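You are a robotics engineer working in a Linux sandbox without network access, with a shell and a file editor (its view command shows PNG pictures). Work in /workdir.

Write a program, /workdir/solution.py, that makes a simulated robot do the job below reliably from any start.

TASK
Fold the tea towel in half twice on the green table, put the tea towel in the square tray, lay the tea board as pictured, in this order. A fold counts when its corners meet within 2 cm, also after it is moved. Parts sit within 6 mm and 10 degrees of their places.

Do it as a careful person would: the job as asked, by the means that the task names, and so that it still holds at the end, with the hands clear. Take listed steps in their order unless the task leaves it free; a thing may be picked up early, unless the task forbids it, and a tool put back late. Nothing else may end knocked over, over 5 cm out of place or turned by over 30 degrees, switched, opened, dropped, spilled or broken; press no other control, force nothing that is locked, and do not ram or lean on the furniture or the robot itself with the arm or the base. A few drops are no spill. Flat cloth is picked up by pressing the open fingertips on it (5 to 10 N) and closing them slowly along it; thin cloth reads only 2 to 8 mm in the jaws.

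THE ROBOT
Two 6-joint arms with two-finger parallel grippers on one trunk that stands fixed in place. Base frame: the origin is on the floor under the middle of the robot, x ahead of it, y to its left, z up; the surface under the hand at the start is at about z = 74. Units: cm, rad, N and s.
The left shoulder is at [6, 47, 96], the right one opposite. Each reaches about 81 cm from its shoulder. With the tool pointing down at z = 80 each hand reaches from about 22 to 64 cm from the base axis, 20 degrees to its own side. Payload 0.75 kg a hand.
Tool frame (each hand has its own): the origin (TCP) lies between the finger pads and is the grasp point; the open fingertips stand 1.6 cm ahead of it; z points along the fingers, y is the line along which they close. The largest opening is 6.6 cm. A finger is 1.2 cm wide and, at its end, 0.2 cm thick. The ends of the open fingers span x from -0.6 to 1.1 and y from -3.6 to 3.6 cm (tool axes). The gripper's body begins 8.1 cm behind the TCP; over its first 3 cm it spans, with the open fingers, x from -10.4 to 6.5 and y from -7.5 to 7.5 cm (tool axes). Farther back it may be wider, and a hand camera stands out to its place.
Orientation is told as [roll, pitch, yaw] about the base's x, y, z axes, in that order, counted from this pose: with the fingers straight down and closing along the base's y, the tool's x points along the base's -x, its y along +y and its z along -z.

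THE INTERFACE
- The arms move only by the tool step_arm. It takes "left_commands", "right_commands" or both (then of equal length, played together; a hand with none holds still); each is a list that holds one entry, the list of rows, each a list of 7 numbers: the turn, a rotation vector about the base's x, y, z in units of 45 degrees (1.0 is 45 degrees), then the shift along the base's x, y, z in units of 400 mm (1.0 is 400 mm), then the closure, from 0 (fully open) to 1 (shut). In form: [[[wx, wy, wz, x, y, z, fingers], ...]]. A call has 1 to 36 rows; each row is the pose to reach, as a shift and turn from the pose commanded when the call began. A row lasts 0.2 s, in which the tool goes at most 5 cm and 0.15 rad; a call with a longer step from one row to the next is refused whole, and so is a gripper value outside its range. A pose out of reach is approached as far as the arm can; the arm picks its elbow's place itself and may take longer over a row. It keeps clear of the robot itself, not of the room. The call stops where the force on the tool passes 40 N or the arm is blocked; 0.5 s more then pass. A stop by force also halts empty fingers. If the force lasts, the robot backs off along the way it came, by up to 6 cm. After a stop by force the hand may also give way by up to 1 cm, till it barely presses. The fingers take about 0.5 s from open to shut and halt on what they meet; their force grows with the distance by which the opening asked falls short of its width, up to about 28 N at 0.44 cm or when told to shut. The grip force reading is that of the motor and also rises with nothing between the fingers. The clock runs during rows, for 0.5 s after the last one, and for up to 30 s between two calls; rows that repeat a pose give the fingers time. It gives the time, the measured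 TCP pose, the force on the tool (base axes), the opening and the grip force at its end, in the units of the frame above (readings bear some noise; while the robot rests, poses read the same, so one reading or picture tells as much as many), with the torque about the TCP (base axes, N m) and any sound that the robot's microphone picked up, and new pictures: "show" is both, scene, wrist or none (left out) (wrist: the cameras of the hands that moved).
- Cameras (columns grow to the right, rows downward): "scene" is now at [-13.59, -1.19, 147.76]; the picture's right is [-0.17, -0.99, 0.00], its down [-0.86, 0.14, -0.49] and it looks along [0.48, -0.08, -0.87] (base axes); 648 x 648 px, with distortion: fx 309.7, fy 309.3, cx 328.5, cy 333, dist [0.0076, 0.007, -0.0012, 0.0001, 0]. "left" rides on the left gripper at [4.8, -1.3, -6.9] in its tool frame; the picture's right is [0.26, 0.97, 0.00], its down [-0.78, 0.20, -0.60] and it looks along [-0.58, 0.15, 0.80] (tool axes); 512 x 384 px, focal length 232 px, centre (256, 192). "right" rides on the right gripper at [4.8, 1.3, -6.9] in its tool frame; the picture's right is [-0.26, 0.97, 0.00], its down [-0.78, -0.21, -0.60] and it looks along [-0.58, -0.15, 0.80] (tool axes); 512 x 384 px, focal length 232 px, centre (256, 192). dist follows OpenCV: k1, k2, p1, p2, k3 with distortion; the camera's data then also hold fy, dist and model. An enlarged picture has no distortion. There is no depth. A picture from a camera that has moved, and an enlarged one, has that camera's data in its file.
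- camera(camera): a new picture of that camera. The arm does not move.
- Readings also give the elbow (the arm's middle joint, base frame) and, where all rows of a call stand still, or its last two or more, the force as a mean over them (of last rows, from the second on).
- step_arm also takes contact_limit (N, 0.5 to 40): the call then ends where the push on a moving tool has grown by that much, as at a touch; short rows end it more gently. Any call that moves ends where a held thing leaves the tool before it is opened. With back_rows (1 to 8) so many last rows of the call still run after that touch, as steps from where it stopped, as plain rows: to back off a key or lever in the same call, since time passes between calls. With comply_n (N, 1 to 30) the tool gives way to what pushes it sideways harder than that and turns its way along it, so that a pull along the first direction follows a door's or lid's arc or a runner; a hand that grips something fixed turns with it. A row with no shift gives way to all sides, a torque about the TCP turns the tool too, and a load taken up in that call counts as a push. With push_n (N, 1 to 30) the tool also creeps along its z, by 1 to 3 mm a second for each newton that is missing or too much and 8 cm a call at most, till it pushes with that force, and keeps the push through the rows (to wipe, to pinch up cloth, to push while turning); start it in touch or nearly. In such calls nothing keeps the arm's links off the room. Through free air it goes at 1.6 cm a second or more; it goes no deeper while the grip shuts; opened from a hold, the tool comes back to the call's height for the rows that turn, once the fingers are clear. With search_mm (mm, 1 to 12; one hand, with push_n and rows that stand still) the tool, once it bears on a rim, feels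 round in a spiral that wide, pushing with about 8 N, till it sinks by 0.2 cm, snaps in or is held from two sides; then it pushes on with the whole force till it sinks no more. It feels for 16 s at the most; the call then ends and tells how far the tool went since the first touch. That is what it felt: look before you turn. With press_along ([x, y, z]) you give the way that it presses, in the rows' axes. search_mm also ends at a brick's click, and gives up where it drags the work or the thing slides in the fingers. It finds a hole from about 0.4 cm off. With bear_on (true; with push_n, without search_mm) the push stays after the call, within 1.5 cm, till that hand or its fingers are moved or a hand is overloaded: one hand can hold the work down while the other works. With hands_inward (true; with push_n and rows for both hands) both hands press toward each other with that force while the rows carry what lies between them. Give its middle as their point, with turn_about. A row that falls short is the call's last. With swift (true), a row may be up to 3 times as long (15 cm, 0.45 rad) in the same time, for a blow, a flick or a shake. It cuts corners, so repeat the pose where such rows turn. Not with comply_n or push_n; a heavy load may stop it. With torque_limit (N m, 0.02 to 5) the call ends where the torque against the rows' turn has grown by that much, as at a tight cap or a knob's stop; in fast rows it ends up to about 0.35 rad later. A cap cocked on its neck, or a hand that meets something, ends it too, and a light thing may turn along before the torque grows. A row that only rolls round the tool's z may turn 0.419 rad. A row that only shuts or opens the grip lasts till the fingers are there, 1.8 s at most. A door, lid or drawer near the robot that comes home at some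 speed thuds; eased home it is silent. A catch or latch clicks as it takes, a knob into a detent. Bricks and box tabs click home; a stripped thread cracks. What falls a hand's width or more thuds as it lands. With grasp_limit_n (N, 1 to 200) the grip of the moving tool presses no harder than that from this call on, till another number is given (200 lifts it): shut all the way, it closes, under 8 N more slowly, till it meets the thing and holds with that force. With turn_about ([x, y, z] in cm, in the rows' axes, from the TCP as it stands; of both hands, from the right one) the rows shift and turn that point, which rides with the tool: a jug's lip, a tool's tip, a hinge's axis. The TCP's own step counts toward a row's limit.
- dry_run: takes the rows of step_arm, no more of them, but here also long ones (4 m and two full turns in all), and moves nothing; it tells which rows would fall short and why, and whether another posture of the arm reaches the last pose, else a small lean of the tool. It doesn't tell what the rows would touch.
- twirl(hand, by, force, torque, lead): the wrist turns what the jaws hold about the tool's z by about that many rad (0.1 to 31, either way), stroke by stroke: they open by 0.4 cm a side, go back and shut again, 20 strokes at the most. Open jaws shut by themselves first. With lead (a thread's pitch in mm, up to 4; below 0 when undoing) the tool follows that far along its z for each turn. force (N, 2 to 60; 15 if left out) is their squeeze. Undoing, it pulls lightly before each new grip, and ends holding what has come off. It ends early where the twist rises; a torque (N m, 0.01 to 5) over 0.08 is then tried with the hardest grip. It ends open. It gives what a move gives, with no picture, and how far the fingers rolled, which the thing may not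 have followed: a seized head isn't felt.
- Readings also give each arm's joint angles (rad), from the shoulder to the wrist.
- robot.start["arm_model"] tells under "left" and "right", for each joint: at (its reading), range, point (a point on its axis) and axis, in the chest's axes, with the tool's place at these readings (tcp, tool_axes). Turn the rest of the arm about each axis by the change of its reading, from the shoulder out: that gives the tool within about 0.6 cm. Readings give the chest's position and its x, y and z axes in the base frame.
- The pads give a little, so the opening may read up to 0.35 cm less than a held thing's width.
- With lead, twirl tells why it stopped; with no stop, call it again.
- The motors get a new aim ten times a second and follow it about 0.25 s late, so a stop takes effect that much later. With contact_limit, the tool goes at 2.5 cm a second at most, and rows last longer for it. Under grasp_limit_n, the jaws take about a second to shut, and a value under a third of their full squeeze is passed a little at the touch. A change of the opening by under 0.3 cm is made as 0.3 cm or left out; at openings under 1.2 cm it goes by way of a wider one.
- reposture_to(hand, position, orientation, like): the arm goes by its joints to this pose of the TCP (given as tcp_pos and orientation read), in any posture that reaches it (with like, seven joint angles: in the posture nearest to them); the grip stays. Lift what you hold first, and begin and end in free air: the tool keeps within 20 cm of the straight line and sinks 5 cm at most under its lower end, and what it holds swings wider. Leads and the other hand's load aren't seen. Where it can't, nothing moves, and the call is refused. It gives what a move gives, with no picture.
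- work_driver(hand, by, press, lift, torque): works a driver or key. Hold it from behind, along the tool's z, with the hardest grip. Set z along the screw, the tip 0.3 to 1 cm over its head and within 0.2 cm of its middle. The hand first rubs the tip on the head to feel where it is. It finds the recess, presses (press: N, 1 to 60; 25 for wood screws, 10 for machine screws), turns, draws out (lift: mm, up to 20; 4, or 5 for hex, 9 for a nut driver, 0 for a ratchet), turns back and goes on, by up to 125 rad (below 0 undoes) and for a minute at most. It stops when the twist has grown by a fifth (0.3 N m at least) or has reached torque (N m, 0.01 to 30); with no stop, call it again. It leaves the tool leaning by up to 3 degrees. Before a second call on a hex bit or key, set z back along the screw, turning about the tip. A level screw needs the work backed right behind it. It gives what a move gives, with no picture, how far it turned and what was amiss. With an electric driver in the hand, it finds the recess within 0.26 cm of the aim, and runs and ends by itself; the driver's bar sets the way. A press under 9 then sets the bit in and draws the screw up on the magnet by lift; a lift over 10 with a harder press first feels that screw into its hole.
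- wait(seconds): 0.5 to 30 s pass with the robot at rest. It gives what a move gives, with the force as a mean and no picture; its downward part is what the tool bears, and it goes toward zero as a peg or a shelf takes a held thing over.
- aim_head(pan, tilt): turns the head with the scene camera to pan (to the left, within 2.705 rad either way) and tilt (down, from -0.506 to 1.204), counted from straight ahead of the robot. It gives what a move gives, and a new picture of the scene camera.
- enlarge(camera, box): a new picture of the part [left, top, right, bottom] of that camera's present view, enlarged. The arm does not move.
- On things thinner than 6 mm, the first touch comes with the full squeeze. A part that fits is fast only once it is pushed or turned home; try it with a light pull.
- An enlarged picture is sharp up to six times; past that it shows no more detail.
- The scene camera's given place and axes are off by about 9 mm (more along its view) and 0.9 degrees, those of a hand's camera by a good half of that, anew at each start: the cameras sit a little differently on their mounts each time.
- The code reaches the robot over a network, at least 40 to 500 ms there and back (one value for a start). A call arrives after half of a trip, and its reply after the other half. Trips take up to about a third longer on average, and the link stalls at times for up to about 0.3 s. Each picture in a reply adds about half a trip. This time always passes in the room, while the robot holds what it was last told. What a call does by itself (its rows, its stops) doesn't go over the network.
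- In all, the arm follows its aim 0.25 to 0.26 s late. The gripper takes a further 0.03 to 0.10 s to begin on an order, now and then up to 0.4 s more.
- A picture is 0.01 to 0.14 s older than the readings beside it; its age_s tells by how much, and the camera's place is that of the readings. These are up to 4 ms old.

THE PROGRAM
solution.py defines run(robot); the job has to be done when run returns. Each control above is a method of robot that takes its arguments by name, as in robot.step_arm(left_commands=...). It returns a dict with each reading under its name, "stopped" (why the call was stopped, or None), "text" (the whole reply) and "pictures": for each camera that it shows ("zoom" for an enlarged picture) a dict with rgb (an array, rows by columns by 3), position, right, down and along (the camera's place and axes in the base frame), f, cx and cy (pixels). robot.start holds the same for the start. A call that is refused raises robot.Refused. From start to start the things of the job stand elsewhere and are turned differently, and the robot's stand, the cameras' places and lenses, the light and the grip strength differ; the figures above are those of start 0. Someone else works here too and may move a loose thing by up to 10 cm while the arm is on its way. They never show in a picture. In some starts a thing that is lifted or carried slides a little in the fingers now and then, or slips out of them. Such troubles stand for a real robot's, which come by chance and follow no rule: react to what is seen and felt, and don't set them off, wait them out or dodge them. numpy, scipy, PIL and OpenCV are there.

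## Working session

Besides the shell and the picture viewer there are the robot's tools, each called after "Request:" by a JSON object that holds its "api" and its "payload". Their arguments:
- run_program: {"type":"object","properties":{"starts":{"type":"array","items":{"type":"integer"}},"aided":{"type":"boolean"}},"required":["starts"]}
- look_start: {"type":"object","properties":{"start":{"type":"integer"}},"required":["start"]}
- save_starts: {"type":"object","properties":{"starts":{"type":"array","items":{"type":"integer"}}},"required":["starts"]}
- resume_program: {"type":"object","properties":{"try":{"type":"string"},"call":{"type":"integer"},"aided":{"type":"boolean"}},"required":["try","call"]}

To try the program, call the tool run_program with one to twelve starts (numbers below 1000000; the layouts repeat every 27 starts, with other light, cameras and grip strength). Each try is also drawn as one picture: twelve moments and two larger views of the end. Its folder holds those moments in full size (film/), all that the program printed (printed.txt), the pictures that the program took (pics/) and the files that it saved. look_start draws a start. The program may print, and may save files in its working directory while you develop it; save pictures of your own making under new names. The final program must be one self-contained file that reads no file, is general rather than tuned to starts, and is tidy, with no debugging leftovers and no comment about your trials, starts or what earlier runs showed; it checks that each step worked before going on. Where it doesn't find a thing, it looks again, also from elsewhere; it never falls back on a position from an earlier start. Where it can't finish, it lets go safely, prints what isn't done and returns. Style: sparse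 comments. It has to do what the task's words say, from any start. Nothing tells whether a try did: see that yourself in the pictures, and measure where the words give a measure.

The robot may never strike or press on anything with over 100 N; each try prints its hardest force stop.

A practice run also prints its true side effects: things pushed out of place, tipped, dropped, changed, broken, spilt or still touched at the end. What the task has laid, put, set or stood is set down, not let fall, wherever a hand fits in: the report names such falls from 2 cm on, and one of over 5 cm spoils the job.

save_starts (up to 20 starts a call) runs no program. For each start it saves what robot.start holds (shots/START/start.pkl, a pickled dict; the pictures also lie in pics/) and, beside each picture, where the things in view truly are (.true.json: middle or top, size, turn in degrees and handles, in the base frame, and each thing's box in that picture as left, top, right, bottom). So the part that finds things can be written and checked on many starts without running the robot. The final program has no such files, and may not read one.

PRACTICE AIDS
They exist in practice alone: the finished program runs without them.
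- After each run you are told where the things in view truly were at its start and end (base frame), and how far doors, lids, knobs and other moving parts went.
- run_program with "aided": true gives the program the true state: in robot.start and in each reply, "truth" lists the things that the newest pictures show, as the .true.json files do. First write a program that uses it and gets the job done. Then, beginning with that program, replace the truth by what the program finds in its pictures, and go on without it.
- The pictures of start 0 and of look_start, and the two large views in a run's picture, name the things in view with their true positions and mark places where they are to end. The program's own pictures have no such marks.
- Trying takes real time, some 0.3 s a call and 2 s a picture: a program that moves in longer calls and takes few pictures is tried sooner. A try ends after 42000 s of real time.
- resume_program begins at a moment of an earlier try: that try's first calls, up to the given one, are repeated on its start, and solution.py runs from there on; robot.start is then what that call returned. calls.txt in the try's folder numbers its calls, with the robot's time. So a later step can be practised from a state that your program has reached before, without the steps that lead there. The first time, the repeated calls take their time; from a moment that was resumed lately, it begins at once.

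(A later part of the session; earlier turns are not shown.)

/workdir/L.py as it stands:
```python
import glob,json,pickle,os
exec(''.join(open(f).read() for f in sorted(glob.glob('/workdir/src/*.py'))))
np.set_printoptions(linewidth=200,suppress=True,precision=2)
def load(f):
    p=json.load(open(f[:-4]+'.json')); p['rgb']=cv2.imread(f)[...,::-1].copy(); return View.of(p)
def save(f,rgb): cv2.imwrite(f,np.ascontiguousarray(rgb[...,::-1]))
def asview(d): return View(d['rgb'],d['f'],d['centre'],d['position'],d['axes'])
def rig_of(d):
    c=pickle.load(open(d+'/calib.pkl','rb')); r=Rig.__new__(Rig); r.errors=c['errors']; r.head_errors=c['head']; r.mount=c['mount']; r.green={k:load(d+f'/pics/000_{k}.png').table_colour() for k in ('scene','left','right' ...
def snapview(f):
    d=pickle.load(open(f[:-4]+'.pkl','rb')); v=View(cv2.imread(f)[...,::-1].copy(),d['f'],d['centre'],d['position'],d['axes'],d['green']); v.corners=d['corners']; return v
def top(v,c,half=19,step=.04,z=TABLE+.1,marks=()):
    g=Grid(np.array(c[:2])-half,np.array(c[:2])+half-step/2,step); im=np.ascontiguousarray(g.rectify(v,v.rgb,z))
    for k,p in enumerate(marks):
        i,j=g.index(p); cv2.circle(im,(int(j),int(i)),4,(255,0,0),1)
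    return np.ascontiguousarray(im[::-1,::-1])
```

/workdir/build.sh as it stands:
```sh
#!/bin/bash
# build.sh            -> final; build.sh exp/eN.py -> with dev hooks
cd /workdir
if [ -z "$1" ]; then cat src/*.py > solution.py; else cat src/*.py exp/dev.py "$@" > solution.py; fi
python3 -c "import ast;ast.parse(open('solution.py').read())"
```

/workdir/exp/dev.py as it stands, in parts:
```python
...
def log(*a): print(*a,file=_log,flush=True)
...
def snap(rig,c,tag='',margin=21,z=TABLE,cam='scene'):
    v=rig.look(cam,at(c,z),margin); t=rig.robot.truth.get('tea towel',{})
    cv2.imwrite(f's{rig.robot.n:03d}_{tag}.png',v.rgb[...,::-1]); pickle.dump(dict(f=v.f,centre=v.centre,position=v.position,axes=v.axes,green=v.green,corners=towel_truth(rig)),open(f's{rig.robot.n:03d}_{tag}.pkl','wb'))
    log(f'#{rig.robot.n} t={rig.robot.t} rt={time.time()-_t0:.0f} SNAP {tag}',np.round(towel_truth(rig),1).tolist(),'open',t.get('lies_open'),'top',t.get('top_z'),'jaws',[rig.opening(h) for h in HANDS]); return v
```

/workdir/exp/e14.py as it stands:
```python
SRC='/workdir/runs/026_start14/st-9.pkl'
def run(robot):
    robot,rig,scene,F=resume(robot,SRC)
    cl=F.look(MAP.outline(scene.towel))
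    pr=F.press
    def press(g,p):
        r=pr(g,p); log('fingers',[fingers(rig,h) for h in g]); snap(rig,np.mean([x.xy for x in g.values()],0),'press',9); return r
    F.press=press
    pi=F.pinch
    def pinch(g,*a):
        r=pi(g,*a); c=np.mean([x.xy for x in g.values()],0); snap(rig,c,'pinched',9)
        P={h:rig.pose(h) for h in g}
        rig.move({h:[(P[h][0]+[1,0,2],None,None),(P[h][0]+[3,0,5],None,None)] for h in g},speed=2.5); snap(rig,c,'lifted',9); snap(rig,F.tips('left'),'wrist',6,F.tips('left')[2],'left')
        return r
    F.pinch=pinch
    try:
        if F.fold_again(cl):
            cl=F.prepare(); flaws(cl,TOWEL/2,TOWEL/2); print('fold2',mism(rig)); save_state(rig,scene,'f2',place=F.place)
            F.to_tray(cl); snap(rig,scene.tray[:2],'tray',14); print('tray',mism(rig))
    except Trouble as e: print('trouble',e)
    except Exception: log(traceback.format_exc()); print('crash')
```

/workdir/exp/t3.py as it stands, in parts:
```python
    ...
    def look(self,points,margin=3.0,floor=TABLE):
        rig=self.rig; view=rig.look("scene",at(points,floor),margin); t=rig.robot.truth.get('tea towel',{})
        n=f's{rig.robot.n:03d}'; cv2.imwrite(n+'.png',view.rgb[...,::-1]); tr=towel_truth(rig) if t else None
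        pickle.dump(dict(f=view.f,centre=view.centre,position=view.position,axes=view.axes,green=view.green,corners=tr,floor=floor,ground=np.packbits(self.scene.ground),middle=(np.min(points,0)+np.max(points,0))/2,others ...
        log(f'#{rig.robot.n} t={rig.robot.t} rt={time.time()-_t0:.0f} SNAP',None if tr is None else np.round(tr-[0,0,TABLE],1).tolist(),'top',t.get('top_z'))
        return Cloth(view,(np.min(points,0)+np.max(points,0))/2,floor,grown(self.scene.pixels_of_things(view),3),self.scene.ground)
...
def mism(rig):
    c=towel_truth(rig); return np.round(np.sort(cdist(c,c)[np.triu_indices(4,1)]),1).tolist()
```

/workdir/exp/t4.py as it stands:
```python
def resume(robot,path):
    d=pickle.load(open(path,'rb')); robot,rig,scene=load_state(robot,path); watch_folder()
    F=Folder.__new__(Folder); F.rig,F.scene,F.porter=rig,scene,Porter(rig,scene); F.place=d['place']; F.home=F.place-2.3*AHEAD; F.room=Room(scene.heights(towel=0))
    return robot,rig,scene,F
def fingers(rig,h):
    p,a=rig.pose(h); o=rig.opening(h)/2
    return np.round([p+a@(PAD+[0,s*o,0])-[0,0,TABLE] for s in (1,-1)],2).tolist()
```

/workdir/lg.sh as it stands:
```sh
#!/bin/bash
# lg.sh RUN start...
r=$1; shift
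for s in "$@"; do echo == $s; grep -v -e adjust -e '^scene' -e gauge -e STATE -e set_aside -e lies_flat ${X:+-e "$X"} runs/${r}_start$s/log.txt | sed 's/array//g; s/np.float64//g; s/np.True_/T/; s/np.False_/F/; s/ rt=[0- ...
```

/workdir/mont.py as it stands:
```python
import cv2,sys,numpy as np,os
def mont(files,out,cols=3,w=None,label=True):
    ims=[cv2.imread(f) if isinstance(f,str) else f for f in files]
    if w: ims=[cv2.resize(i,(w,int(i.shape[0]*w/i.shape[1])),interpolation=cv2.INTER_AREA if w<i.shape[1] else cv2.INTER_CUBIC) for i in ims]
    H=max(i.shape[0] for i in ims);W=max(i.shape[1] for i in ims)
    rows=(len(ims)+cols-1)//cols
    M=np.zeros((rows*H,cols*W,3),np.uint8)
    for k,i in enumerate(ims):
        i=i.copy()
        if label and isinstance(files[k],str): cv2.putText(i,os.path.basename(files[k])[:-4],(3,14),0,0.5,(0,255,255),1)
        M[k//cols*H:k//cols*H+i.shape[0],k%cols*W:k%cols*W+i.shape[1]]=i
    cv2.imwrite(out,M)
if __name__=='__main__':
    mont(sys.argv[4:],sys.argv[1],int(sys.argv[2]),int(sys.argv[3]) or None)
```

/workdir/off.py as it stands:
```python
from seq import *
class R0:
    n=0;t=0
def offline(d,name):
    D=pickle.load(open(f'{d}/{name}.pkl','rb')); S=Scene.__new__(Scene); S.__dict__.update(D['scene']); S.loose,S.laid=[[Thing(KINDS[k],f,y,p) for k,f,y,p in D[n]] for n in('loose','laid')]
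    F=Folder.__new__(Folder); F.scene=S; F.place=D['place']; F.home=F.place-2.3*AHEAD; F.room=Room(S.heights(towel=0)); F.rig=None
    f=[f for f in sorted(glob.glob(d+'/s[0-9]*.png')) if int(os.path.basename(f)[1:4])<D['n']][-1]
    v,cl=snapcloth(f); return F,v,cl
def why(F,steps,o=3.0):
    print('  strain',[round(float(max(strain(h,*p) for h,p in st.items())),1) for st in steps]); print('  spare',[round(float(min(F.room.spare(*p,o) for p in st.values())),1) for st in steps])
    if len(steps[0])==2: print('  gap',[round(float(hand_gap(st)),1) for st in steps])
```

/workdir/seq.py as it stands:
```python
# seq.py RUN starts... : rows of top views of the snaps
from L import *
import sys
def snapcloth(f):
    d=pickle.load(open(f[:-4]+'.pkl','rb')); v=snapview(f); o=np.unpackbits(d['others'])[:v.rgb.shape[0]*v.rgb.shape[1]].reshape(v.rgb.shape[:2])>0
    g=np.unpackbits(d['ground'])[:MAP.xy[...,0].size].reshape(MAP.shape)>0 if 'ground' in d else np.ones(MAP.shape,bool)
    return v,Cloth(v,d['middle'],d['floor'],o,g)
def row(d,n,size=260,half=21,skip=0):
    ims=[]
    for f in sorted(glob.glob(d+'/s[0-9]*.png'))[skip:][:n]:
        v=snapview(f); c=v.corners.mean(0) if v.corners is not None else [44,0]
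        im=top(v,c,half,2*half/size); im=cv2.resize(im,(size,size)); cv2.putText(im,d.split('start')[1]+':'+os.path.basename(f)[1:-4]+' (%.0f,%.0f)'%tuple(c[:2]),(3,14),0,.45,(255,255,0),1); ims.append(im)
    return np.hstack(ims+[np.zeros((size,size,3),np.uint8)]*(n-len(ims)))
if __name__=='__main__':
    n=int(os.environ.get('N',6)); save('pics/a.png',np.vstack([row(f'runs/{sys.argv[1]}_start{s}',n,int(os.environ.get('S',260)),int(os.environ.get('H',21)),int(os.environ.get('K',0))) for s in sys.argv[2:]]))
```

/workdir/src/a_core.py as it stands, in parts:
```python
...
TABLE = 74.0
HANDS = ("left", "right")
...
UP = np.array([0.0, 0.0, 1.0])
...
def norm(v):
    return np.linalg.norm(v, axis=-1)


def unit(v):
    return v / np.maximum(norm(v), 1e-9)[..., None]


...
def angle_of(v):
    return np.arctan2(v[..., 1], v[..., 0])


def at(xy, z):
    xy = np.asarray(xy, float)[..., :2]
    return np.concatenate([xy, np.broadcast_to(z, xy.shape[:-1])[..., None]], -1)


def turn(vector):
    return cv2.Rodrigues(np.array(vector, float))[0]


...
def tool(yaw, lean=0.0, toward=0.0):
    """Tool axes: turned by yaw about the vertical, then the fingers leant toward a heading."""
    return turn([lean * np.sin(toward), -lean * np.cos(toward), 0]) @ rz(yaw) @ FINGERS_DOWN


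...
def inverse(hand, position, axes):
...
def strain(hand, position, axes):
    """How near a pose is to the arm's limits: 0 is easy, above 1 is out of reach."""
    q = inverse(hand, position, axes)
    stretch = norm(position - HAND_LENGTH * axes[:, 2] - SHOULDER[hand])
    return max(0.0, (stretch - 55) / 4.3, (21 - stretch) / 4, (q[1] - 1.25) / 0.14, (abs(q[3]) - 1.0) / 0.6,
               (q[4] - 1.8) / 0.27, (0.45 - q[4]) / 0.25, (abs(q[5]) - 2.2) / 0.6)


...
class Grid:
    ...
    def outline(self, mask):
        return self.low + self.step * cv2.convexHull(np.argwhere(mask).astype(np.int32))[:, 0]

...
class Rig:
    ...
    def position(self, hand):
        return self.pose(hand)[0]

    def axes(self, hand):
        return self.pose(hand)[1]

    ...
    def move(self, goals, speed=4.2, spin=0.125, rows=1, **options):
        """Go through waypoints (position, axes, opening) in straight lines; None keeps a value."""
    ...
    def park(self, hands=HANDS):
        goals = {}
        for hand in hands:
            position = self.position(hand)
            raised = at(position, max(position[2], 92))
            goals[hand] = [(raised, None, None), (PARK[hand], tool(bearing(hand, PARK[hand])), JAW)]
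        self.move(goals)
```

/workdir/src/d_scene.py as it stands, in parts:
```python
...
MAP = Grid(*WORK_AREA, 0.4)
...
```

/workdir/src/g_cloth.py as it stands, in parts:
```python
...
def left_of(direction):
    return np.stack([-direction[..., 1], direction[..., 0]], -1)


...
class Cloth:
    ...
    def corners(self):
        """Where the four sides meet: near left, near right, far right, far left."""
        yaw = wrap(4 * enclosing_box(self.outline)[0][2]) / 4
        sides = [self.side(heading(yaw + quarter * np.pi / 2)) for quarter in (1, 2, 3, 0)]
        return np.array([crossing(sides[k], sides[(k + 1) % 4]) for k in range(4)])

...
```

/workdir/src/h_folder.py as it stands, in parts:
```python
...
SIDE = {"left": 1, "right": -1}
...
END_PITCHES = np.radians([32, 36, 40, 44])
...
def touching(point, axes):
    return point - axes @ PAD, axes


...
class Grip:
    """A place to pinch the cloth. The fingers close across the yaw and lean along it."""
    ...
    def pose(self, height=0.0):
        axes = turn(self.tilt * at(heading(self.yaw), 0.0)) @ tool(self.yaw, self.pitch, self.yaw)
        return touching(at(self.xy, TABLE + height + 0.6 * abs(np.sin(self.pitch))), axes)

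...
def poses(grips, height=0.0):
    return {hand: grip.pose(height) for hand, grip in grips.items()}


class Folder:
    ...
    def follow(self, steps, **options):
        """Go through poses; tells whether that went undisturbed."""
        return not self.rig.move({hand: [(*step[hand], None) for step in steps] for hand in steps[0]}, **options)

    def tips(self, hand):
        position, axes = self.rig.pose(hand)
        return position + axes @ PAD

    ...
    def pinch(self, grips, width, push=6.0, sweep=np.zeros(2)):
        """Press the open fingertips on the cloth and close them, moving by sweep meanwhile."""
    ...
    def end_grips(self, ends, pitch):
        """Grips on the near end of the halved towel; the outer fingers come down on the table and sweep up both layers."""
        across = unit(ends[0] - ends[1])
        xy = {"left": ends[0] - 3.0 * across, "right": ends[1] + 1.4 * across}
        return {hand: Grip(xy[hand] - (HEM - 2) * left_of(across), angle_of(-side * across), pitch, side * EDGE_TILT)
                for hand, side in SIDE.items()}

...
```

Request:
{"api": "resume_program", "payload": {"try": "026_start14", "call": 160, "aided": true}}

```text
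start 14: the program ran to its end; ended at 301 s after 4 calls; force stops 0; side effects: none; picture: runs/027_start14/film.png
truly, at the start (base frame, cm): tea towel middle [50.2, -4.2, 75.9], its own corners [[45.4, 4.7, 74.1], [46.4, -7.1, 74.1], [57.8, -11.8, 74.1], [59.2, 6.2, 74.1]], 34% lying open; green table top [58.8, 25.0, 74.0], turned 90.0 degrees; basket top [56.6, 32.5, 74.5], turned -88.0 degrees; bamboo tea board middle [43.8, -33.5, 75.1], turned -90.0 degrees; cup stand middle [32.3, 32.2, 74.6], turned -50.0 degrees; celadon cup middle [33.9, 41.7, 76.0], turned 36.0 degrees; cup stand middle [35.4, 7.7, 74.6], turned -57.0 degrees; celadon cup middle [41.1, 33.1, 76.0], turned -87.0 degrees; cup stand middle [28.7, 20.9, 74.6], turned -93.0 degrees; celadon cup middle [50.2, 12.7, 76.0], turned 129.0 degrees; small clay pot middle [72.6, -35.0, 76.8], turned 148.0 degrees; steel infuser middle [64.6, 11.3, 75.8], turned 162.0 degrees; clay lid middle [51.5, -14.4, 75.5], turned 83.0 degrees; square tray middle [56.6, 32.5, 75.5], turned -88.0 degrees; thumb nut middle [35.8, 48.0, 74.5], turned -90.0 degrees; circuit board middle [43.8, 50.5, 75.0], turned -90.0 degrees
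truly, at the end (base frame, cm): tea towel middle [41.3, -0.8, 74.3], its own corners [[26.7, 4.9, 74.1], [55.3, 5.9, 74.1], [55.5, 6.3, 74.1], [27.0, 5.9, 74.1]], 51% lying open; green table top [58.8, 25.0, 74.0], turned 90.0 degrees; basket top [56.6, 32.5, 74.5], turned -88.0 degrees; bamboo tea board middle [43.8, -33.5, 75.1], turned -90.0 degrees; cup stand middle [32.3, 32.2, 74.6], turned -50.0 degrees; celadon cup middle [33.9, 41.7, 76.0], turned 36.0 degrees; cup stand middle [36.4, 23.7, 74.6], turned -47.0 degrees; celadon cup middle [41.1, 33.1, 76.0], turned -87.0 degrees; cup stand middle [28.7, 20.9, 74.6], turned -93.0 degrees; celadon cup middle [41.6, 40.5, 76.0], turned 129.0 degrees; small clay pot middle [72.6, -35.0, 76.8], turned 148.0 degrees; steel infuser middle [64.6, 11.3, 75.8], turned 162.0 degrees; clay lid middle [63.5, -40.7, 75.5], turned 54.0 degrees; thumb nut middle [30.8, 48.0, 74.5], turned -90.0 degrees; thumb nut middle [35.8, 48.0, 74.5], turned -90.0 degrees; thumb nut middle [30.8, 53.0, 74.5], turned -90.0 degrees
```

```bash
cd /workdir; ./lg.sh 027 14; python3 - <<'E'
from off import *
F,v,cl=offline('runs/026_start14','st-9')
ends=cl.corners[:2]
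for t in (0.035,0.06,0.09):
  EDGE_TILT=t
  import L; L.EDGE_TILT=t
  for p in END_PITCHES:
    g=F.end_grips(ends,p); print(t,p); why(F,[poses(g)],4.0)
E
```

```text
== 14
#161 t=296.3 SNAP [[26.0, 4.9, 0.1], [54.6, 5.9, 0.1], [54.8, 6.3, 0.1], [26.3, 5.9, 0.1]] top 75.7
#161-164 t=300.6 fold_again -> False
0.035 0.5585053606381855
  strain [0.8]
  spare [13.8]
  gap [1.7]
0.035 0.6283185307179586
  strain [1.1]
  spare [13.7]
  gap [3.7]
0.035 0.6981317007977318
  strain [1.5]
  spare [6.4]
  gap [5.7]
0.035 0.767944870877505
  strain [1.8]
  spare [5.4]
  gap [7.7]
0.06 0.5585053606381855
  strain [0.9]
  spare [13.8]
  gap [1.7]
0.06 0.6283185307179586
  strain [1.2]
  spare [13.8]
  gap [3.7]
0.06 0.6981317007977318
  strain [1.6]
  spare [6.4]
  gap [5.7]
0.06 0.767944870877505
  strain [1.9]
  spare [5.4]
  gap [7.7]
0.09 0.5585053606381855
  strain [1.0]
  spare [13.8]
  gap [1.7]
0.09 0.6283185307179586
  strain [1.3]
  spare [7.4]
  gap [3.7]
0.09 0.6981317007977318
  strain [1.8]
  spare [6.4]
  gap [5.7]
0.09 0.767944870877505
  strain [2.1]
  spare [4.4]
  gap [7.7]
```

```bash
cd /workdir; python3 - <<'E'
from off import *
F,v,cl=offline('runs/026_start14','st-9')
import L
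for dx in (0,3,6):
 ends=cl.corners[:2]+[dx,0]
 for t in (0.035,0.09):
  L.EDGE_TILT=t
  for p in END_PITCHES[:3]:
    g=F.end_grips(ends,p); print(dx,t,round(p,2),[(inverse(h,*g[h].pose()),round(strain(h,*g[h].pose()),1)) for h in g])
E
```

```text
0 0.035 0.56 [(array([-1.01,  0.78,  1.76, -1.22,  0.26,  1.69]), np.float64(0.8)), (array([ 0.94,  0.74,  1.85,  1.35,  0.31, -1.93]), np.float64(0.6))]
0 0.035 0.63 [(array([-0.99,  0.79,  1.8 , -1.62,  0.29,  2.09]), np.float64(1.0)), (array([ 0.92,  0.75,  1.89,  1.64,  0.36, -2.24]), np.float64(1.1))]
0 0.035 0.7 [(array([-0.98,  0.79,  1.84, -1.91,  0.35,  2.4 ]), np.float64(1.5)), (array([ 0.9 ,  0.76,  1.92,  1.85,  0.42, -2.47]), np.float64(1.4))]
0 0.09 0.56 [(array([-1.03,  0.78,  1.78, -1.31,  0.2 ,  1.79]), np.float64(1.0)), (array([ 0.96,  0.74,  1.87,  1.48,  0.26, -2.08]), np.float64(0.8))]
0 0.09 0.63 [(array([-1.02,  0.78,  1.82, -1.79,  0.24,  2.28]), np.float64(1.3)), (array([ 0.94,  0.74,  1.91,  1.8 ,  0.32, -2.41]), np.float64(1.3))]
0 0.09 0.7 [(array([-1.  ,  0.79,  1.86, -2.08,  0.32,  2.58]), np.float64(1.8)), (array([ 0.92,  0.76,  1.94,  2.  ,  0.4 , -2.63]), np.float64(1.7))]
3 0.035 0.56 [(array([-0.95,  0.82,  1.69, -1.09,  0.31,  1.61]), np.float64(0.6)), (array([ 0.88,  0.78,  1.77,  1.2 ,  0.36, -1.83]), np.float64(0.4))]
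3 0.035 0.63 [(array([-0.93,  0.82,  1.73, -1.44,  0.32,  1.96]), np.float64(0.7)), (array([ 0.85,  0.78,  1.81,  1.47,  0.39, -2.12]), np.float64(0.8))]
3 0.035 0.7 [(array([-0.91,  0.82,  1.76, -1.72,  0.37,  2.26]), np.float64(1.2)), (array([ 0.83,  0.79,  1.84,  1.68,  0.44, -2.34]), np.float64(1.1))]
3 0.09 0.56 [(array([-0.97,  0.81,  1.71, -1.15,  0.25,  1.68]), np.float64(0.8)), (array([ 0.9 ,  0.77,  1.8 ,  1.3 ,  0.3 , -1.95]), np.float64(0.6))]
3 0.09 0.63 [(array([-0.95,  0.81,  1.75, -1.57,  0.27,  2.11]), np.float64(0.9)), (array([ 0.87,  0.77,  1.83,  1.6 ,  0.34, -2.26]), np.float64(1.0))]
3 0.09 0.7 [(array([-0.93,  0.82,  1.79, -1.87,  0.33,  2.42]), np.float64(1.4)), (array([ 0.85,  0.79,  1.87,  1.81,  0.41, -2.49]), np.float64(1.4))]
6 0.035 0.56 [(array([-0.89,  0.85,  1.6 , -0.99,  0.36,  1.54]), np.float64(0.3)), (array([ 0.82,  0.82,  1.69,  1.08,  0.41, -1.76]), np.float64(0.2))]
6 0.035 0.63 [(array([-0.87,  0.85,  1.65, -1.28,  0.37,  1.85]), np.float64(0.5)), (array([ 0.8 ,  0.82,  1.72,  1.32,  0.43, -2.01]), np.float64(0.5))]
6 0.035 0.7 [(array([-0.85,  0.86,  1.68, -1.55,  0.4 ,  2.12]), np.float64(0.9)), (array([ 0.77,  0.83,  1.75,  1.52,  0.47, -2.23]), np.float64(0.9))]
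6 0.09 0.56 [(array([-0.91,  0.84,  1.63, -1.03,  0.3 ,  1.6 ]), np.float64(0.6)), (array([ 0.84,  0.8 ,  1.72,  1.16,  0.35, -1.84]), np.float64(0.4))]
6 0.09 0.63 [(array([-0.89,  0.84,  1.67, -1.38,  0.31,  1.96]), np.float64(0.6)), (array([ 0.81,  0.81,  1.75,  1.43,  0.38, -2.13]), np.float64(0.7))]
6 0.09 0.7 [(array([-0.87,  0.85,  1.71, -1.67,  0.35,  2.27]), np.float64(1.1)), (array([ 0.79,  0.82,  1.78,  1.64,  0.43, -2.36]), np.float64(1.1))]
```

```bash
cd /workdir; cat >> exp/t4.py <<'E'
_strain=strain
def strain(h,p,a): return _strain(h,p,a)*RELAX
RELAX=1.0
E
sed -i '1i RELAX=0.6' exp/e14.py; ./build.sh exp/t3.py exp/t4.py exp/e14.py
```

```text
(no output)
```

Request:
{"api": "resume_program", "payload": {"try": "026_start14", "call": 160, "aided": true}}

```text
start 14: the program ran to its end; ended at 367 s after 43 calls; force stops 0; side effects: none; picture: runs/028_start14/film.png
truly, at the start (base frame, cm): tea towel middle [50.2, -4.2, 75.9], its own corners [[45.4, 4.7, 74.1], [46.4, -7.1, 74.1], [57.8, -11.8, 74.1], [59.2, 6.2, 74.1]], 34% lying open; green table top [58.8, 25.0, 74.0], turned 90.0 degrees; basket top [56.6, 32.5, 74.5], turned -88.0 degrees; bamboo tea board middle [43.8, -33.5, 75.1], turned -90.0 degrees; cup stand middle [32.3, 32.2, 74.6], turned -50.0 degrees; celadon cup middle [33.9, 41.7, 76.0], turned 36.0 degrees; cup stand middle [35.4, 7.7, 74.6], turned -57.0 degrees; celadon cup middle [41.1, 33.1, 76.0], turned -87.0 degrees; cup stand middle [28.7, 20.9, 74.6], turned -93.0 degrees; celadon cup middle [50.2, 12.7, 76.0], turned 129.0 degrees; small clay pot middle [72.6, -35.0, 76.8], turned 148.0 degrees; steel infuser middle [64.6, 11.3, 75.8], turned 162.0 degrees; clay lid middle [51.5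, -14.4, 75.5], turned 83.0 degrees; square tray middle [56.6, 32.5, 75.5], turned -88.0 degrees; thumb nut middle [35.8, 48.0, 74.5], turned -90.0 degrees; circuit board middle [43.8, 50.5, 75.0], turned -90.0 degrees
truly, at the end (base frame, cm): tea towel middle [55.3, 35.2, 75.5], its own corners [[62.0, 28.1, 75.0], [62.0, 29.0, 74.9], [62.3, 31.7, 74.6], [61.5, 27.1, 74.8]], 25% lying open; green table top [58.8, 25.0, 74.0], turned 90.0 degrees; basket top [56.6, 32.5, 74.5], turned -88.0 degrees; bamboo tea board middle [43.8, -33.5, 75.1], turned -90.0 degrees; cup stand middle [32.3, 32.2, 74.6], turned -50.0 degrees; celadon cup middle [33.9, 41.7, 76.0], turned 36.0 degrees; cup stand middle [36.4, 23.7, 74.6], turned -47.0 degrees; celadon cup middle [41.1, 33.1, 76.0], turned -87.0 degrees; cup stand middle [28.7, 20.9, 74.6], turned -93.0 degrees; celadon cup middle [41.6, 40.5, 76.0], turned 129.0 degrees; small clay pot middle [72.6, -35.0, 76.8], turned 148.0 degrees; steel infuser middle [64.6, 11.3, 75.8], turned 162.0 degrees; clay lid middle [63.5, -40.7, 75.5], turned 54.0 degrees; thumb nut middle [30.8, 48.0, 74.5], turned -90.0 degrees; thumb nut middle [35.8, 48.0, 74.5], turned -90.0 degrees; thumb nut middle [30.8, 53.0, 74.5], turned -90.0 degrees
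fold2 [1.4, 1.5, 1.6, 2.3, 2.5, 3.7]
tray [0.9, 1.1, 2.0, 2.7, 3.6, 4.7]
```

```bash
cd /workdir; ./lg.sh 028 14; python3 mont.py pics/a.png 4 400 $(ls runs/028_start14/s[0-9]*.png | tail -n +2)
```

```text
== 14
#161 t=296.3 SNAP [[26.0, 4.9, 0.1], [54.6, 5.9, 0.1], [54.8, 6.3, 0.1], [26.3, 5.9, 0.1]] top 75.7
fingers [[[29.76, 3.2, 0.63], [25.71, 3.05, 0.22]], [[26.05, -6.31, 0.34], [30.1, -6.2, 0.73]]]
#166 t=305.0 SNAP press [[26.1, 4.9, 74.1], [54.6, 5.9, 74.1], [54.7, 6.3, 74.1], [26.4, 5.7, 74.1]] open 0.5 top 75.5 jaws [4.07, 4.07]
#167 t=307.0 pinch True [('left', ([27.41, 3.34]), -88, 36, 'tip-aim', ([ 2.03, -0.5 , 0.36]), 0.86), ('right', ([27.68, -6.57]), 92, 36, 'tip-aim', ([2.11, 0.71, 0.47]), 0.99)]
#168 t=307.0 SNAP pinched [[28.7, 4.6, 74.1], [54.3, 5.3, 74.1], [54.4, 5.7, 74.1], [28.5, 5.1, 75.7]] open 0.48 top 75.8 jaws [0.86, 0.99]
#170 t=308.6 SNAP lifted [[31.7, 4.9, 78.2], [54.8, 5.3, 74.1], [54.9, 5.7, 74.1], [31.6, 5.5, 80.0]] open 0.43 top 80.1 jaws [0.88, 0.97]
#171 t=308.6 SNAP wrist [[31.7, 4.9, 78.2], [54.8, 5.3, 74.1], [54.9, 5.7, 74.1], [31.6, 5.5, 80.0]] open 0.43 top 80.2 jaws [0.88, 0.97]
#174 t=317.6 SNAP [[44.7, 5.1, 12.7], [27.9, 3.8, 0.4], [29.9, 7.0, 1.0], [44.7, 5.7, 14.5]] top 88.5
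#173-174 t=317.6 near_end [28.65 -0.84] -> ([28.48 -0.55],[-0.04 1. ])
#176 t=321.3 SNAP [[32.9, 5.4, 4.2], [27.8, 3.8, 0.3], [29.8, 6.9, 1.0], [33.0, 5.9, 6.1]] top 80.1
#175-176 t=321.3 near_end [28.48 -0.55] -> ([28.61 -0.61],[-0.04 1. ])
#161-180 t=330.2 fold_again -> True
#185 t=331.2 SNAP [[28.4, 4.9, 0.1], [27.1, 4.0, 0.2], [29.3, 6.9, 0.8], [28.3, 6.0, 1.1]] top 76.3
 flaws (([0.82, 0.78, 0.35, 2.38]), (1.9022555407784778), (2.5636413771048865)) corners [[26.8, 6.9], [28.9, -8.0], [43.9, -7.7], [43.4, 6.9]]
fingers [[[30.63, 4.31, 0.38], [26.21, 3.72, -0.03]]]
#191 t=341.5 SNAP press [[28.0, 5.1, 74.5], [27.1, 3.9, 74.4], [29.2, 7.0, 74.3], [28.1, 6.0, 74.3]] open 0.27 top 76.3 jaws [4.48, 6.59]
#192 t=343.4 pinch True [('left', ([28.41, 3.93]), -82, 0, 'tip-aim', ([ 2.21, -0.39, 0.31]), 0.74)]
#193 t=343.4 SNAP pinched [[30.2, 4.5, 75.5], [30.4, 2.8, 75.1], [29.6, 6.2, 74.1], [30.2, 5.5, 75.7]] open 0.25 top 76.8 jaws [0.74, 6.59]
#195 t=345.4 SNAP lifted [[33.3, 5.1, 79.5], [33.6, 3.5, 79.1], [31.1, 7.0, 74.7], [33.5, 6.1, 79.6]] open 0.25 top 79.9 jaws [0.29, 6.59]
#196 t=345.4 SNAP wrist [[33.3, 5.1, 79.5], [33.6, 3.5, 79.1], [31.1, 7.0, 74.7], [33.5, 6.1, 79.7]] open 0.25 top 79.9 jaws [0.29, 6.59]
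#186-202 t=366.4 to_tray -> True
#203 t=366.4 SNAP tray [[61.3, 28.1, 75.0], [61.3, 29.0, 74.9], [61.6, 31.7, 74.6], [60.8, 27.1, 74.8]] open 0.25 top 77.9 jaws [6.37, 6.59]
```

View /workdir/pics/a.png

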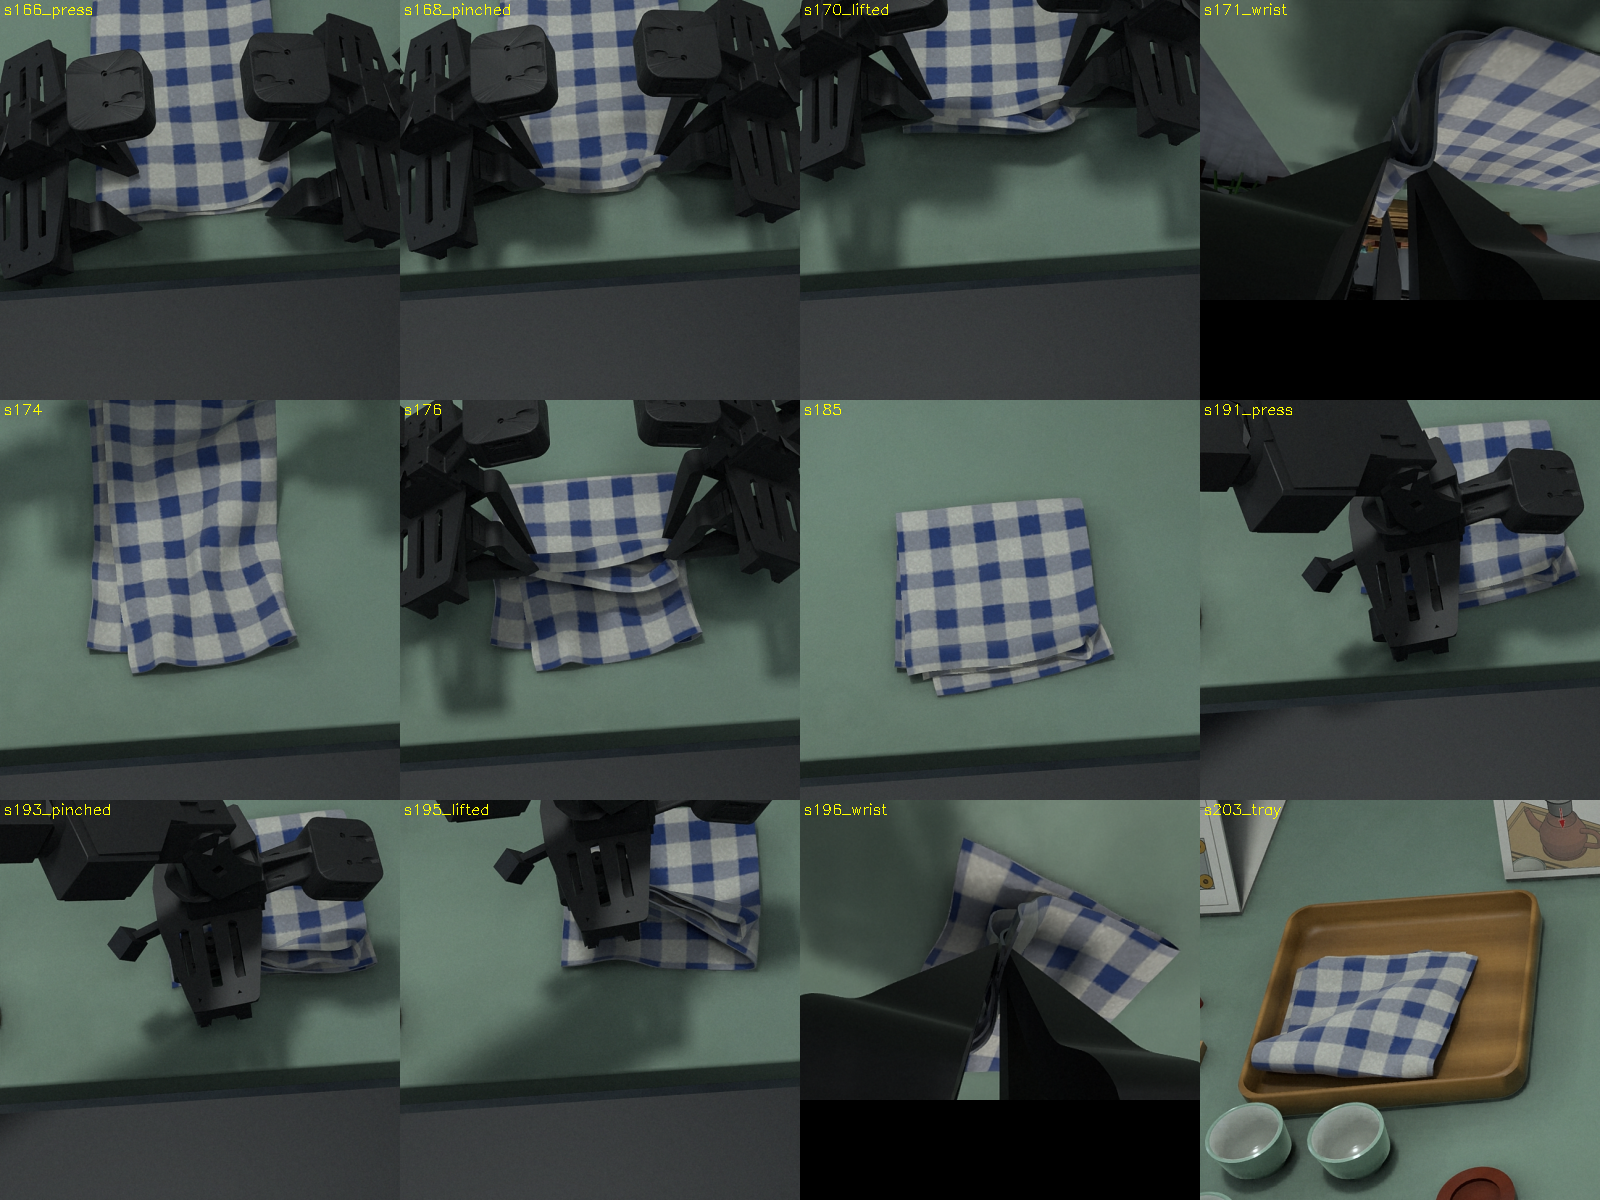

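```bash
cd /workdir; python3 mont.py pics/a.png 2 700 runs/028_start14/s168*.png runs/028_start14/s170*.png runs/028_start14/s171*.png runs/028_start14/s185*.png; ls runs/028_start14/film | head -20
```

```text
00_295s.png
01_295s.png
02_314s.png
03_314s.png
04_314s.png
05_331s.png
06_331s.png
07_354s.png
08_354s.png
09_354s.png
10_367s.png
11_367s.png
```

View /workdir/pics/a.png

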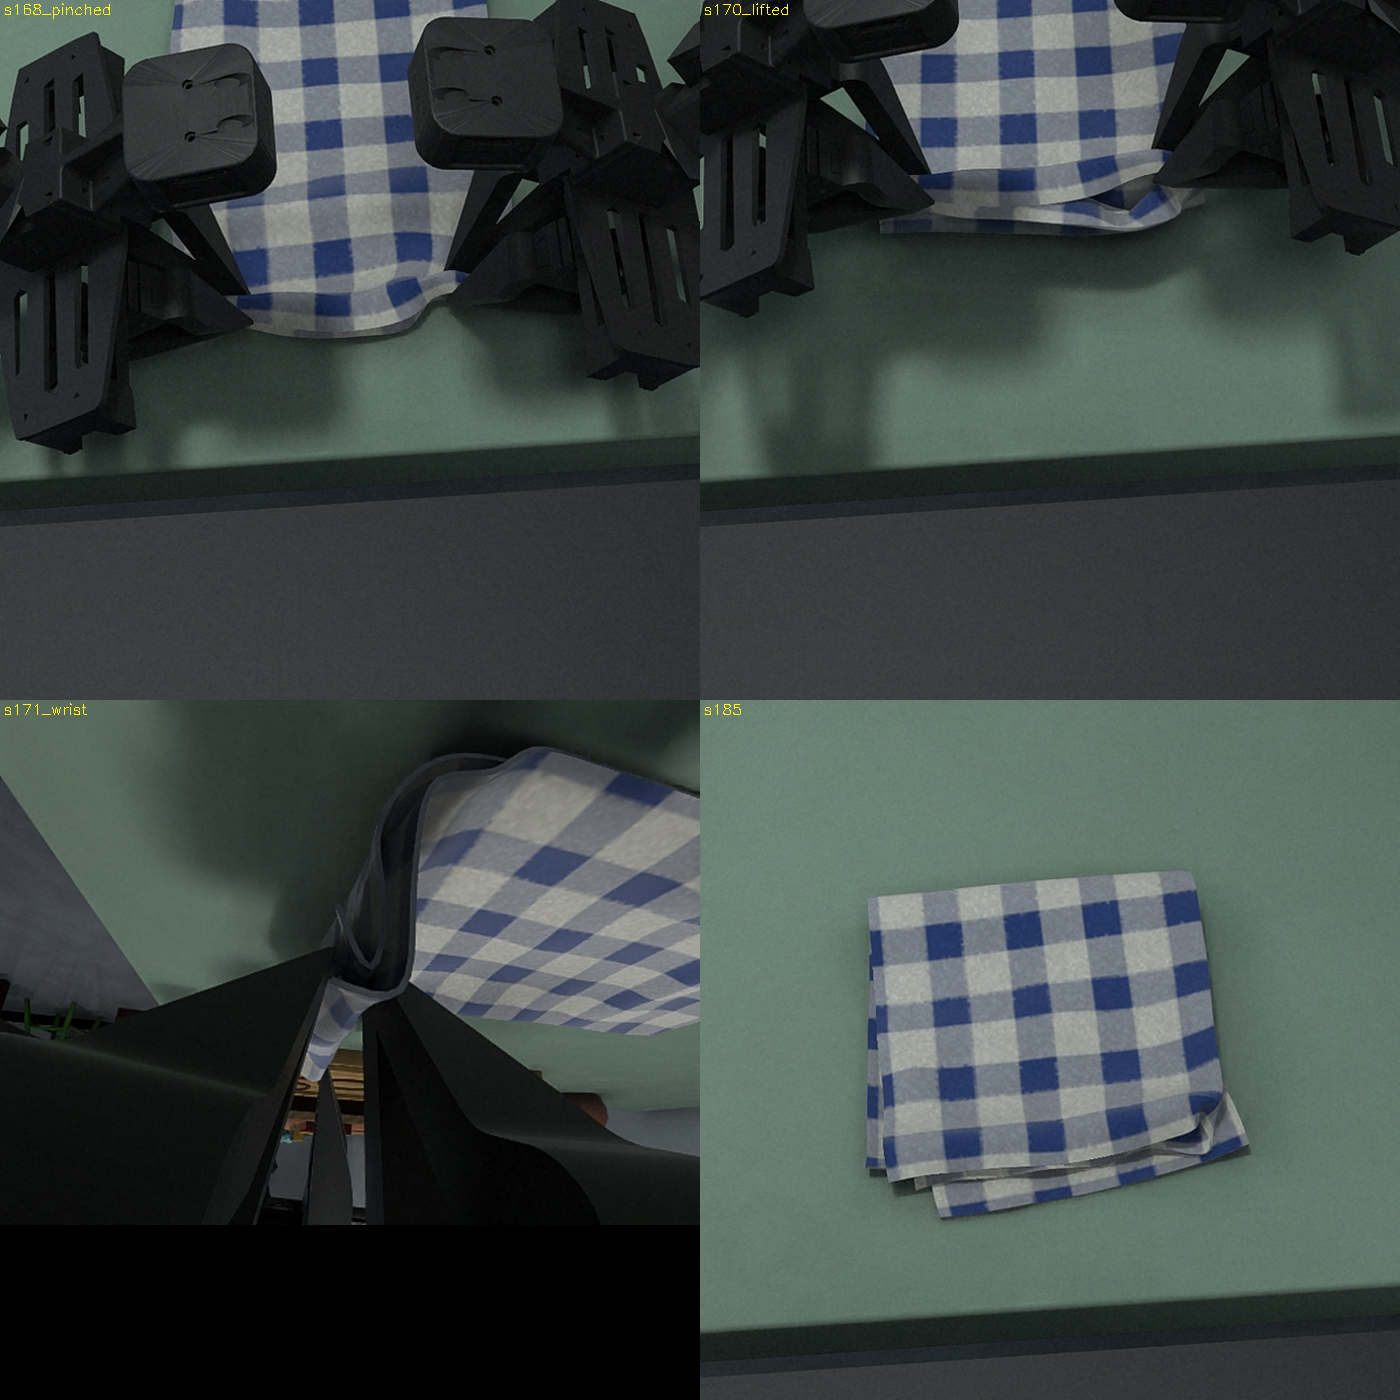

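```bash
cd /workdir; cat > exp/e15.py <<'E'
RELAX=0.6
SRC='/workdir/runs/026_start14/st-9.pkl'
def arc(F,cl,inside=3.0,w=4.0,roll=0.0):
    rig=F.rig; ends=cl.corners[:2]; far=cl.corners[[3,2]]; across=unit(ends[0]-ends[1]); ahead=unit(far.mean(0)-ends.mean(0)); pitch=0.61
    xy={"left":ends[0]-3.0*across,"right":ends[1]+1.4*across}
    grips={h:Grip(xy[h]+(inside-w/2)*ahead,angle_of(-s*across),pitch,s*EDGE_TILT) for h,s in SIDE.items()}
    F.pinch(grips,w,8.0,w/2*ahead)
    off={h:(F.tips(h)[:2]-ends.mean(0))@left_of(ahead) for h in HANDS}; Lg=norm(far.mean(0)-ends.mean(0)); log('off',off,Lg)
    def steps(stroke):
        return [{h:touching(at(ends.mean(0)+a*ahead+off[h]*left_of(ahead),TABLE+z),turn(r*at(left_of(ahead),0.))@tool(angle_of(-s*left_of(ahead)),pitch,angle_of(-s*left_of(ahead)))) for h,s in SIDE.items()} for a,z,r in stroke]
    c=ends.mean(0)+20*ahead
    S=steps([(inside+1,3,0),(inside+4,6.5,0),(12,9,0),(16,9.5,roll/3),(20,8,roll/2),(Lg-inside-1.5,4,roll),(Lg-inside,1.8,roll)]); log('strain',[[round(strain(h,*p)/RELAX,1) for h,p in st.items()] for st in S])
    F.follow(S,speed=1.5); snap(rig,c,'over',11); snap(rig,F.tips('left'),'wrist',6,F.tips('left')[2],'left')
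    F.follow(steps([(Lg-inside,1.2,roll)]),rows=2)
    rig.move({h:[(rig.position(h)+at(1.0*ahead,0.),None,2.8)] for h in HANDS},rows=4); snap(rig,c,'open',11); snap(rig,F.tips('left'),'wrist',6,F.tips('left')[2],'left')
    rig.move({h:[(rig.position(h)+at(4.5*ahead,0.),None,None)] for h in HANDS},rows=6); log([fingers(rig,h) for h in HANDS]); snap(rig,c,'swept',11)
    rig.move({h:[(rig.position(h)+3*UP-3*rig.axes(h)[:,2],None,None)] for h in HANDS},rows=2); rig.park(); snap(rig,c,'done',11); print(mism(rig))
def run(robot):
    robot,rig,scene,F=resume(robot,SRC)
    cl=F.look(MAP.outline(scene.towel))
    try: arc(F,cl)
    except Exception: log(traceback.format_exc()); print('crash')
E
./build.sh exp/t3.py exp/t4.py exp/e15.py
```

```text
(no output)
```

Request:
{"api": "resume_program", "payload": {"try": "026_start14", "call": 160, "aided": true}}

```text
start 14: the program ran to its end; ended at 323 s after 18 calls; force stops 0; side effects: none; picture: runs/029_start14/film.png
truly, at the start (base frame, cm): tea towel middle [50.2, -4.2, 75.9], its own corners [[45.4, 4.7, 74.1], [46.4, -7.1, 74.1], [57.8, -11.8, 74.1], [59.2, 6.2, 74.1]], 34% lying open; green table top [58.8, 25.0, 74.0], turned 90.0 degrees; basket top [56.6, 32.5, 74.5], turned -88.0 degrees; bamboo tea board middle [43.8, -33.5, 75.1], turned -90.0 degrees; cup stand middle [32.3, 32.2, 74.6], turned -50.0 degrees; celadon cup middle [33.9, 41.7, 76.0], turned 36.0 degrees; cup stand middle [35.4, 7.7, 74.6], turned -57.0 degrees; celadon cup middle [41.1, 33.1, 76.0], turned -87.0 degrees; cup stand middle [28.7, 20.9, 74.6], turned -93.0 degrees; celadon cup middle [50.2, 12.7, 76.0], turned 129.0 degrees; small clay pot middle [72.6, -35.0, 76.8], turned 148.0 degrees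; steel infuser middle [64.6, 11.3, 75.8], turned 162.0 degrees; clay lid middle [51.5, -14.4, 75.5], turned 83.0 degrees; square tray middle [56.6, 32.5, 75.5], turned -88.0 degrees; thumb nut middle [35.8, 48.0, 74.5], turned -90.0 degrees; circuit board middle [43.8, 50.5, 75.0], turned -90.0 degrees
truly, at the end (base frame, cm): tea towel middle [49.1, -0.9, 74.4], its own corners [[54.5, 5.2, 76.1], [55.8, 5.7, 74.1], [56.0, 6.2, 74.2], [55.6, 6.0, 75.9]], 25% lying open; green table top [58.8, 25.0, 74.0], turned 90.0 degrees; basket top [56.6, 32.5, 74.5], turned -88.0 degrees; bamboo tea board middle [43.8, -33.5, 75.1], turned -90.0 degrees; cup stand middle [32.3, 32.2, 74.6], turned -50.0 degrees; celadon cup middle [33.9, 41.7, 76.0], turned 36.0 degrees; cup stand middle [36.4, 23.7, 74.6], turned -47.0 degrees; celadon cup middle [41.1, 33.1, 76.0], turned -87.0 degrees; cup stand middle [28.7, 20.9, 74.6], turned -93.0 degrees; celadon cup middle [41.6, 40.5, 76.0], turned 129.0 degrees; small clay pot middle [72.6, -35.0, 76.8], turned 148.0 degrees; steel infuser middle [64.6, 11.3, 75.8], turned 162.0 degrees; clay lid middle [63.5, -40.7, 75.5], turned 54.0 degrees; thumb nut middle [30.8, 48.0, 74.5], turned -90.0 degrees; thumb nut middle [35.8, 48.0, 74.5], turned -90.0 degrees; thumb nut middle [30.8, 53.0, 74.5], turned -90.0 degrees
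[0.5, 1.4, 1.8, 1.8, 2.4, 2.6]
```

```bash
cd /workdir; cat > r.sh <<'E'
#!/bin/bash
# show the newest run: log + montage of snaps
d=$(ls -d runs/[0-9]* | sort | tail -1); n=$(basename $d); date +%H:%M; ./lg.sh ${n%_start*} ${n#*_start}; python3 mont.py pics/a.png ${1:-3} ${2:-450} $(ls $d/s[0-9]*.png | tail -n +${3:-2})
E
chmod +x r.sh; ./r.sh
```

```text
05:08
== 14
#161 t=296.3 SNAP [[26.0, 4.9, 0.1], [54.6, 5.9, 0.1], [54.8, 6.3, 0.1], [26.3, 5.9, 0.1]] top 75.7
#166 t=307.1 pinch True [('left', ([27.41, 3.32]), -88, 35, 'tip-aim', ([ 2.02, -0.56, 0.37]), 0.63), ('right', ([27.68, -6.6 ]), 92, 35, 'tip-aim', ([2.05, 0.81, 0.52]), 0.22)]
off {'left': (3.6058212391548508), 'right': (-4.941925313734339)} 28.64289823066355
strain [[(0.2), (0.3)], [0.0, 0.0], [0.0, 0.0], [0.0, 0.0], [0.0, 0.0], [(0.0), 0.0], [(0.3), 0.0]]
#168 t=312.1 SNAP over [[51.6, 4.9, 74.8], [54.8, 5.4, 74.1], [55.0, 5.8, 74.1], [51.1, 5.8, 75.5]] open 0.25 top 76.5 jaws [0.63, 0.22]
#169 t=312.1 SNAP wrist [[51.6, 4.9, 74.8], [54.8, 5.4, 74.1], [55.0, 5.8, 74.1], [51.1, 5.8, 75.4]] open 0.25 top 76.5 jaws [0.63, 0.22]
#172 t=315.0 SNAP open [[52.9, 4.7, 76.1], [54.8, 5.5, 74.1], [55.0, 6.0, 74.2], [54.3, 5.9, 76.2]] open 0.26 top 76.3 jaws [2.75, 2.81]
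#173 t=315.0 SNAP wrist [[52.9, 4.7, 76.1], [54.8, 5.5, 74.1], [55.0, 6.0, 74.2], [54.3, 5.9, 76.2]] open 0.26 top 76.3 jaws [2.75, 2.81]
[[[56.76, 2.93, 0.73], [53.99, 2.93, 0.75]], [[54.86, -5.89, 0.97], [57.67, -5.89, 0.97]]]
#175 t=316.9 SNAP swept [[54.3, 4.8, 75.9], [55.2, 5.6, 74.1], [55.4, 6.0, 74.2], [55.2, 6.0, 75.5]] open 0.27 top 75.9 jaws [2.77, 2.81]
#178 t=322.8 SNAP done [[53.8, 5.2, 76.1], [55.1, 5.7, 74.1], [55.3, 6.2, 74.2], [54.9, 6.0, 75.9]] open 0.25 top 76.1 jaws [6.55, 6.41]
```

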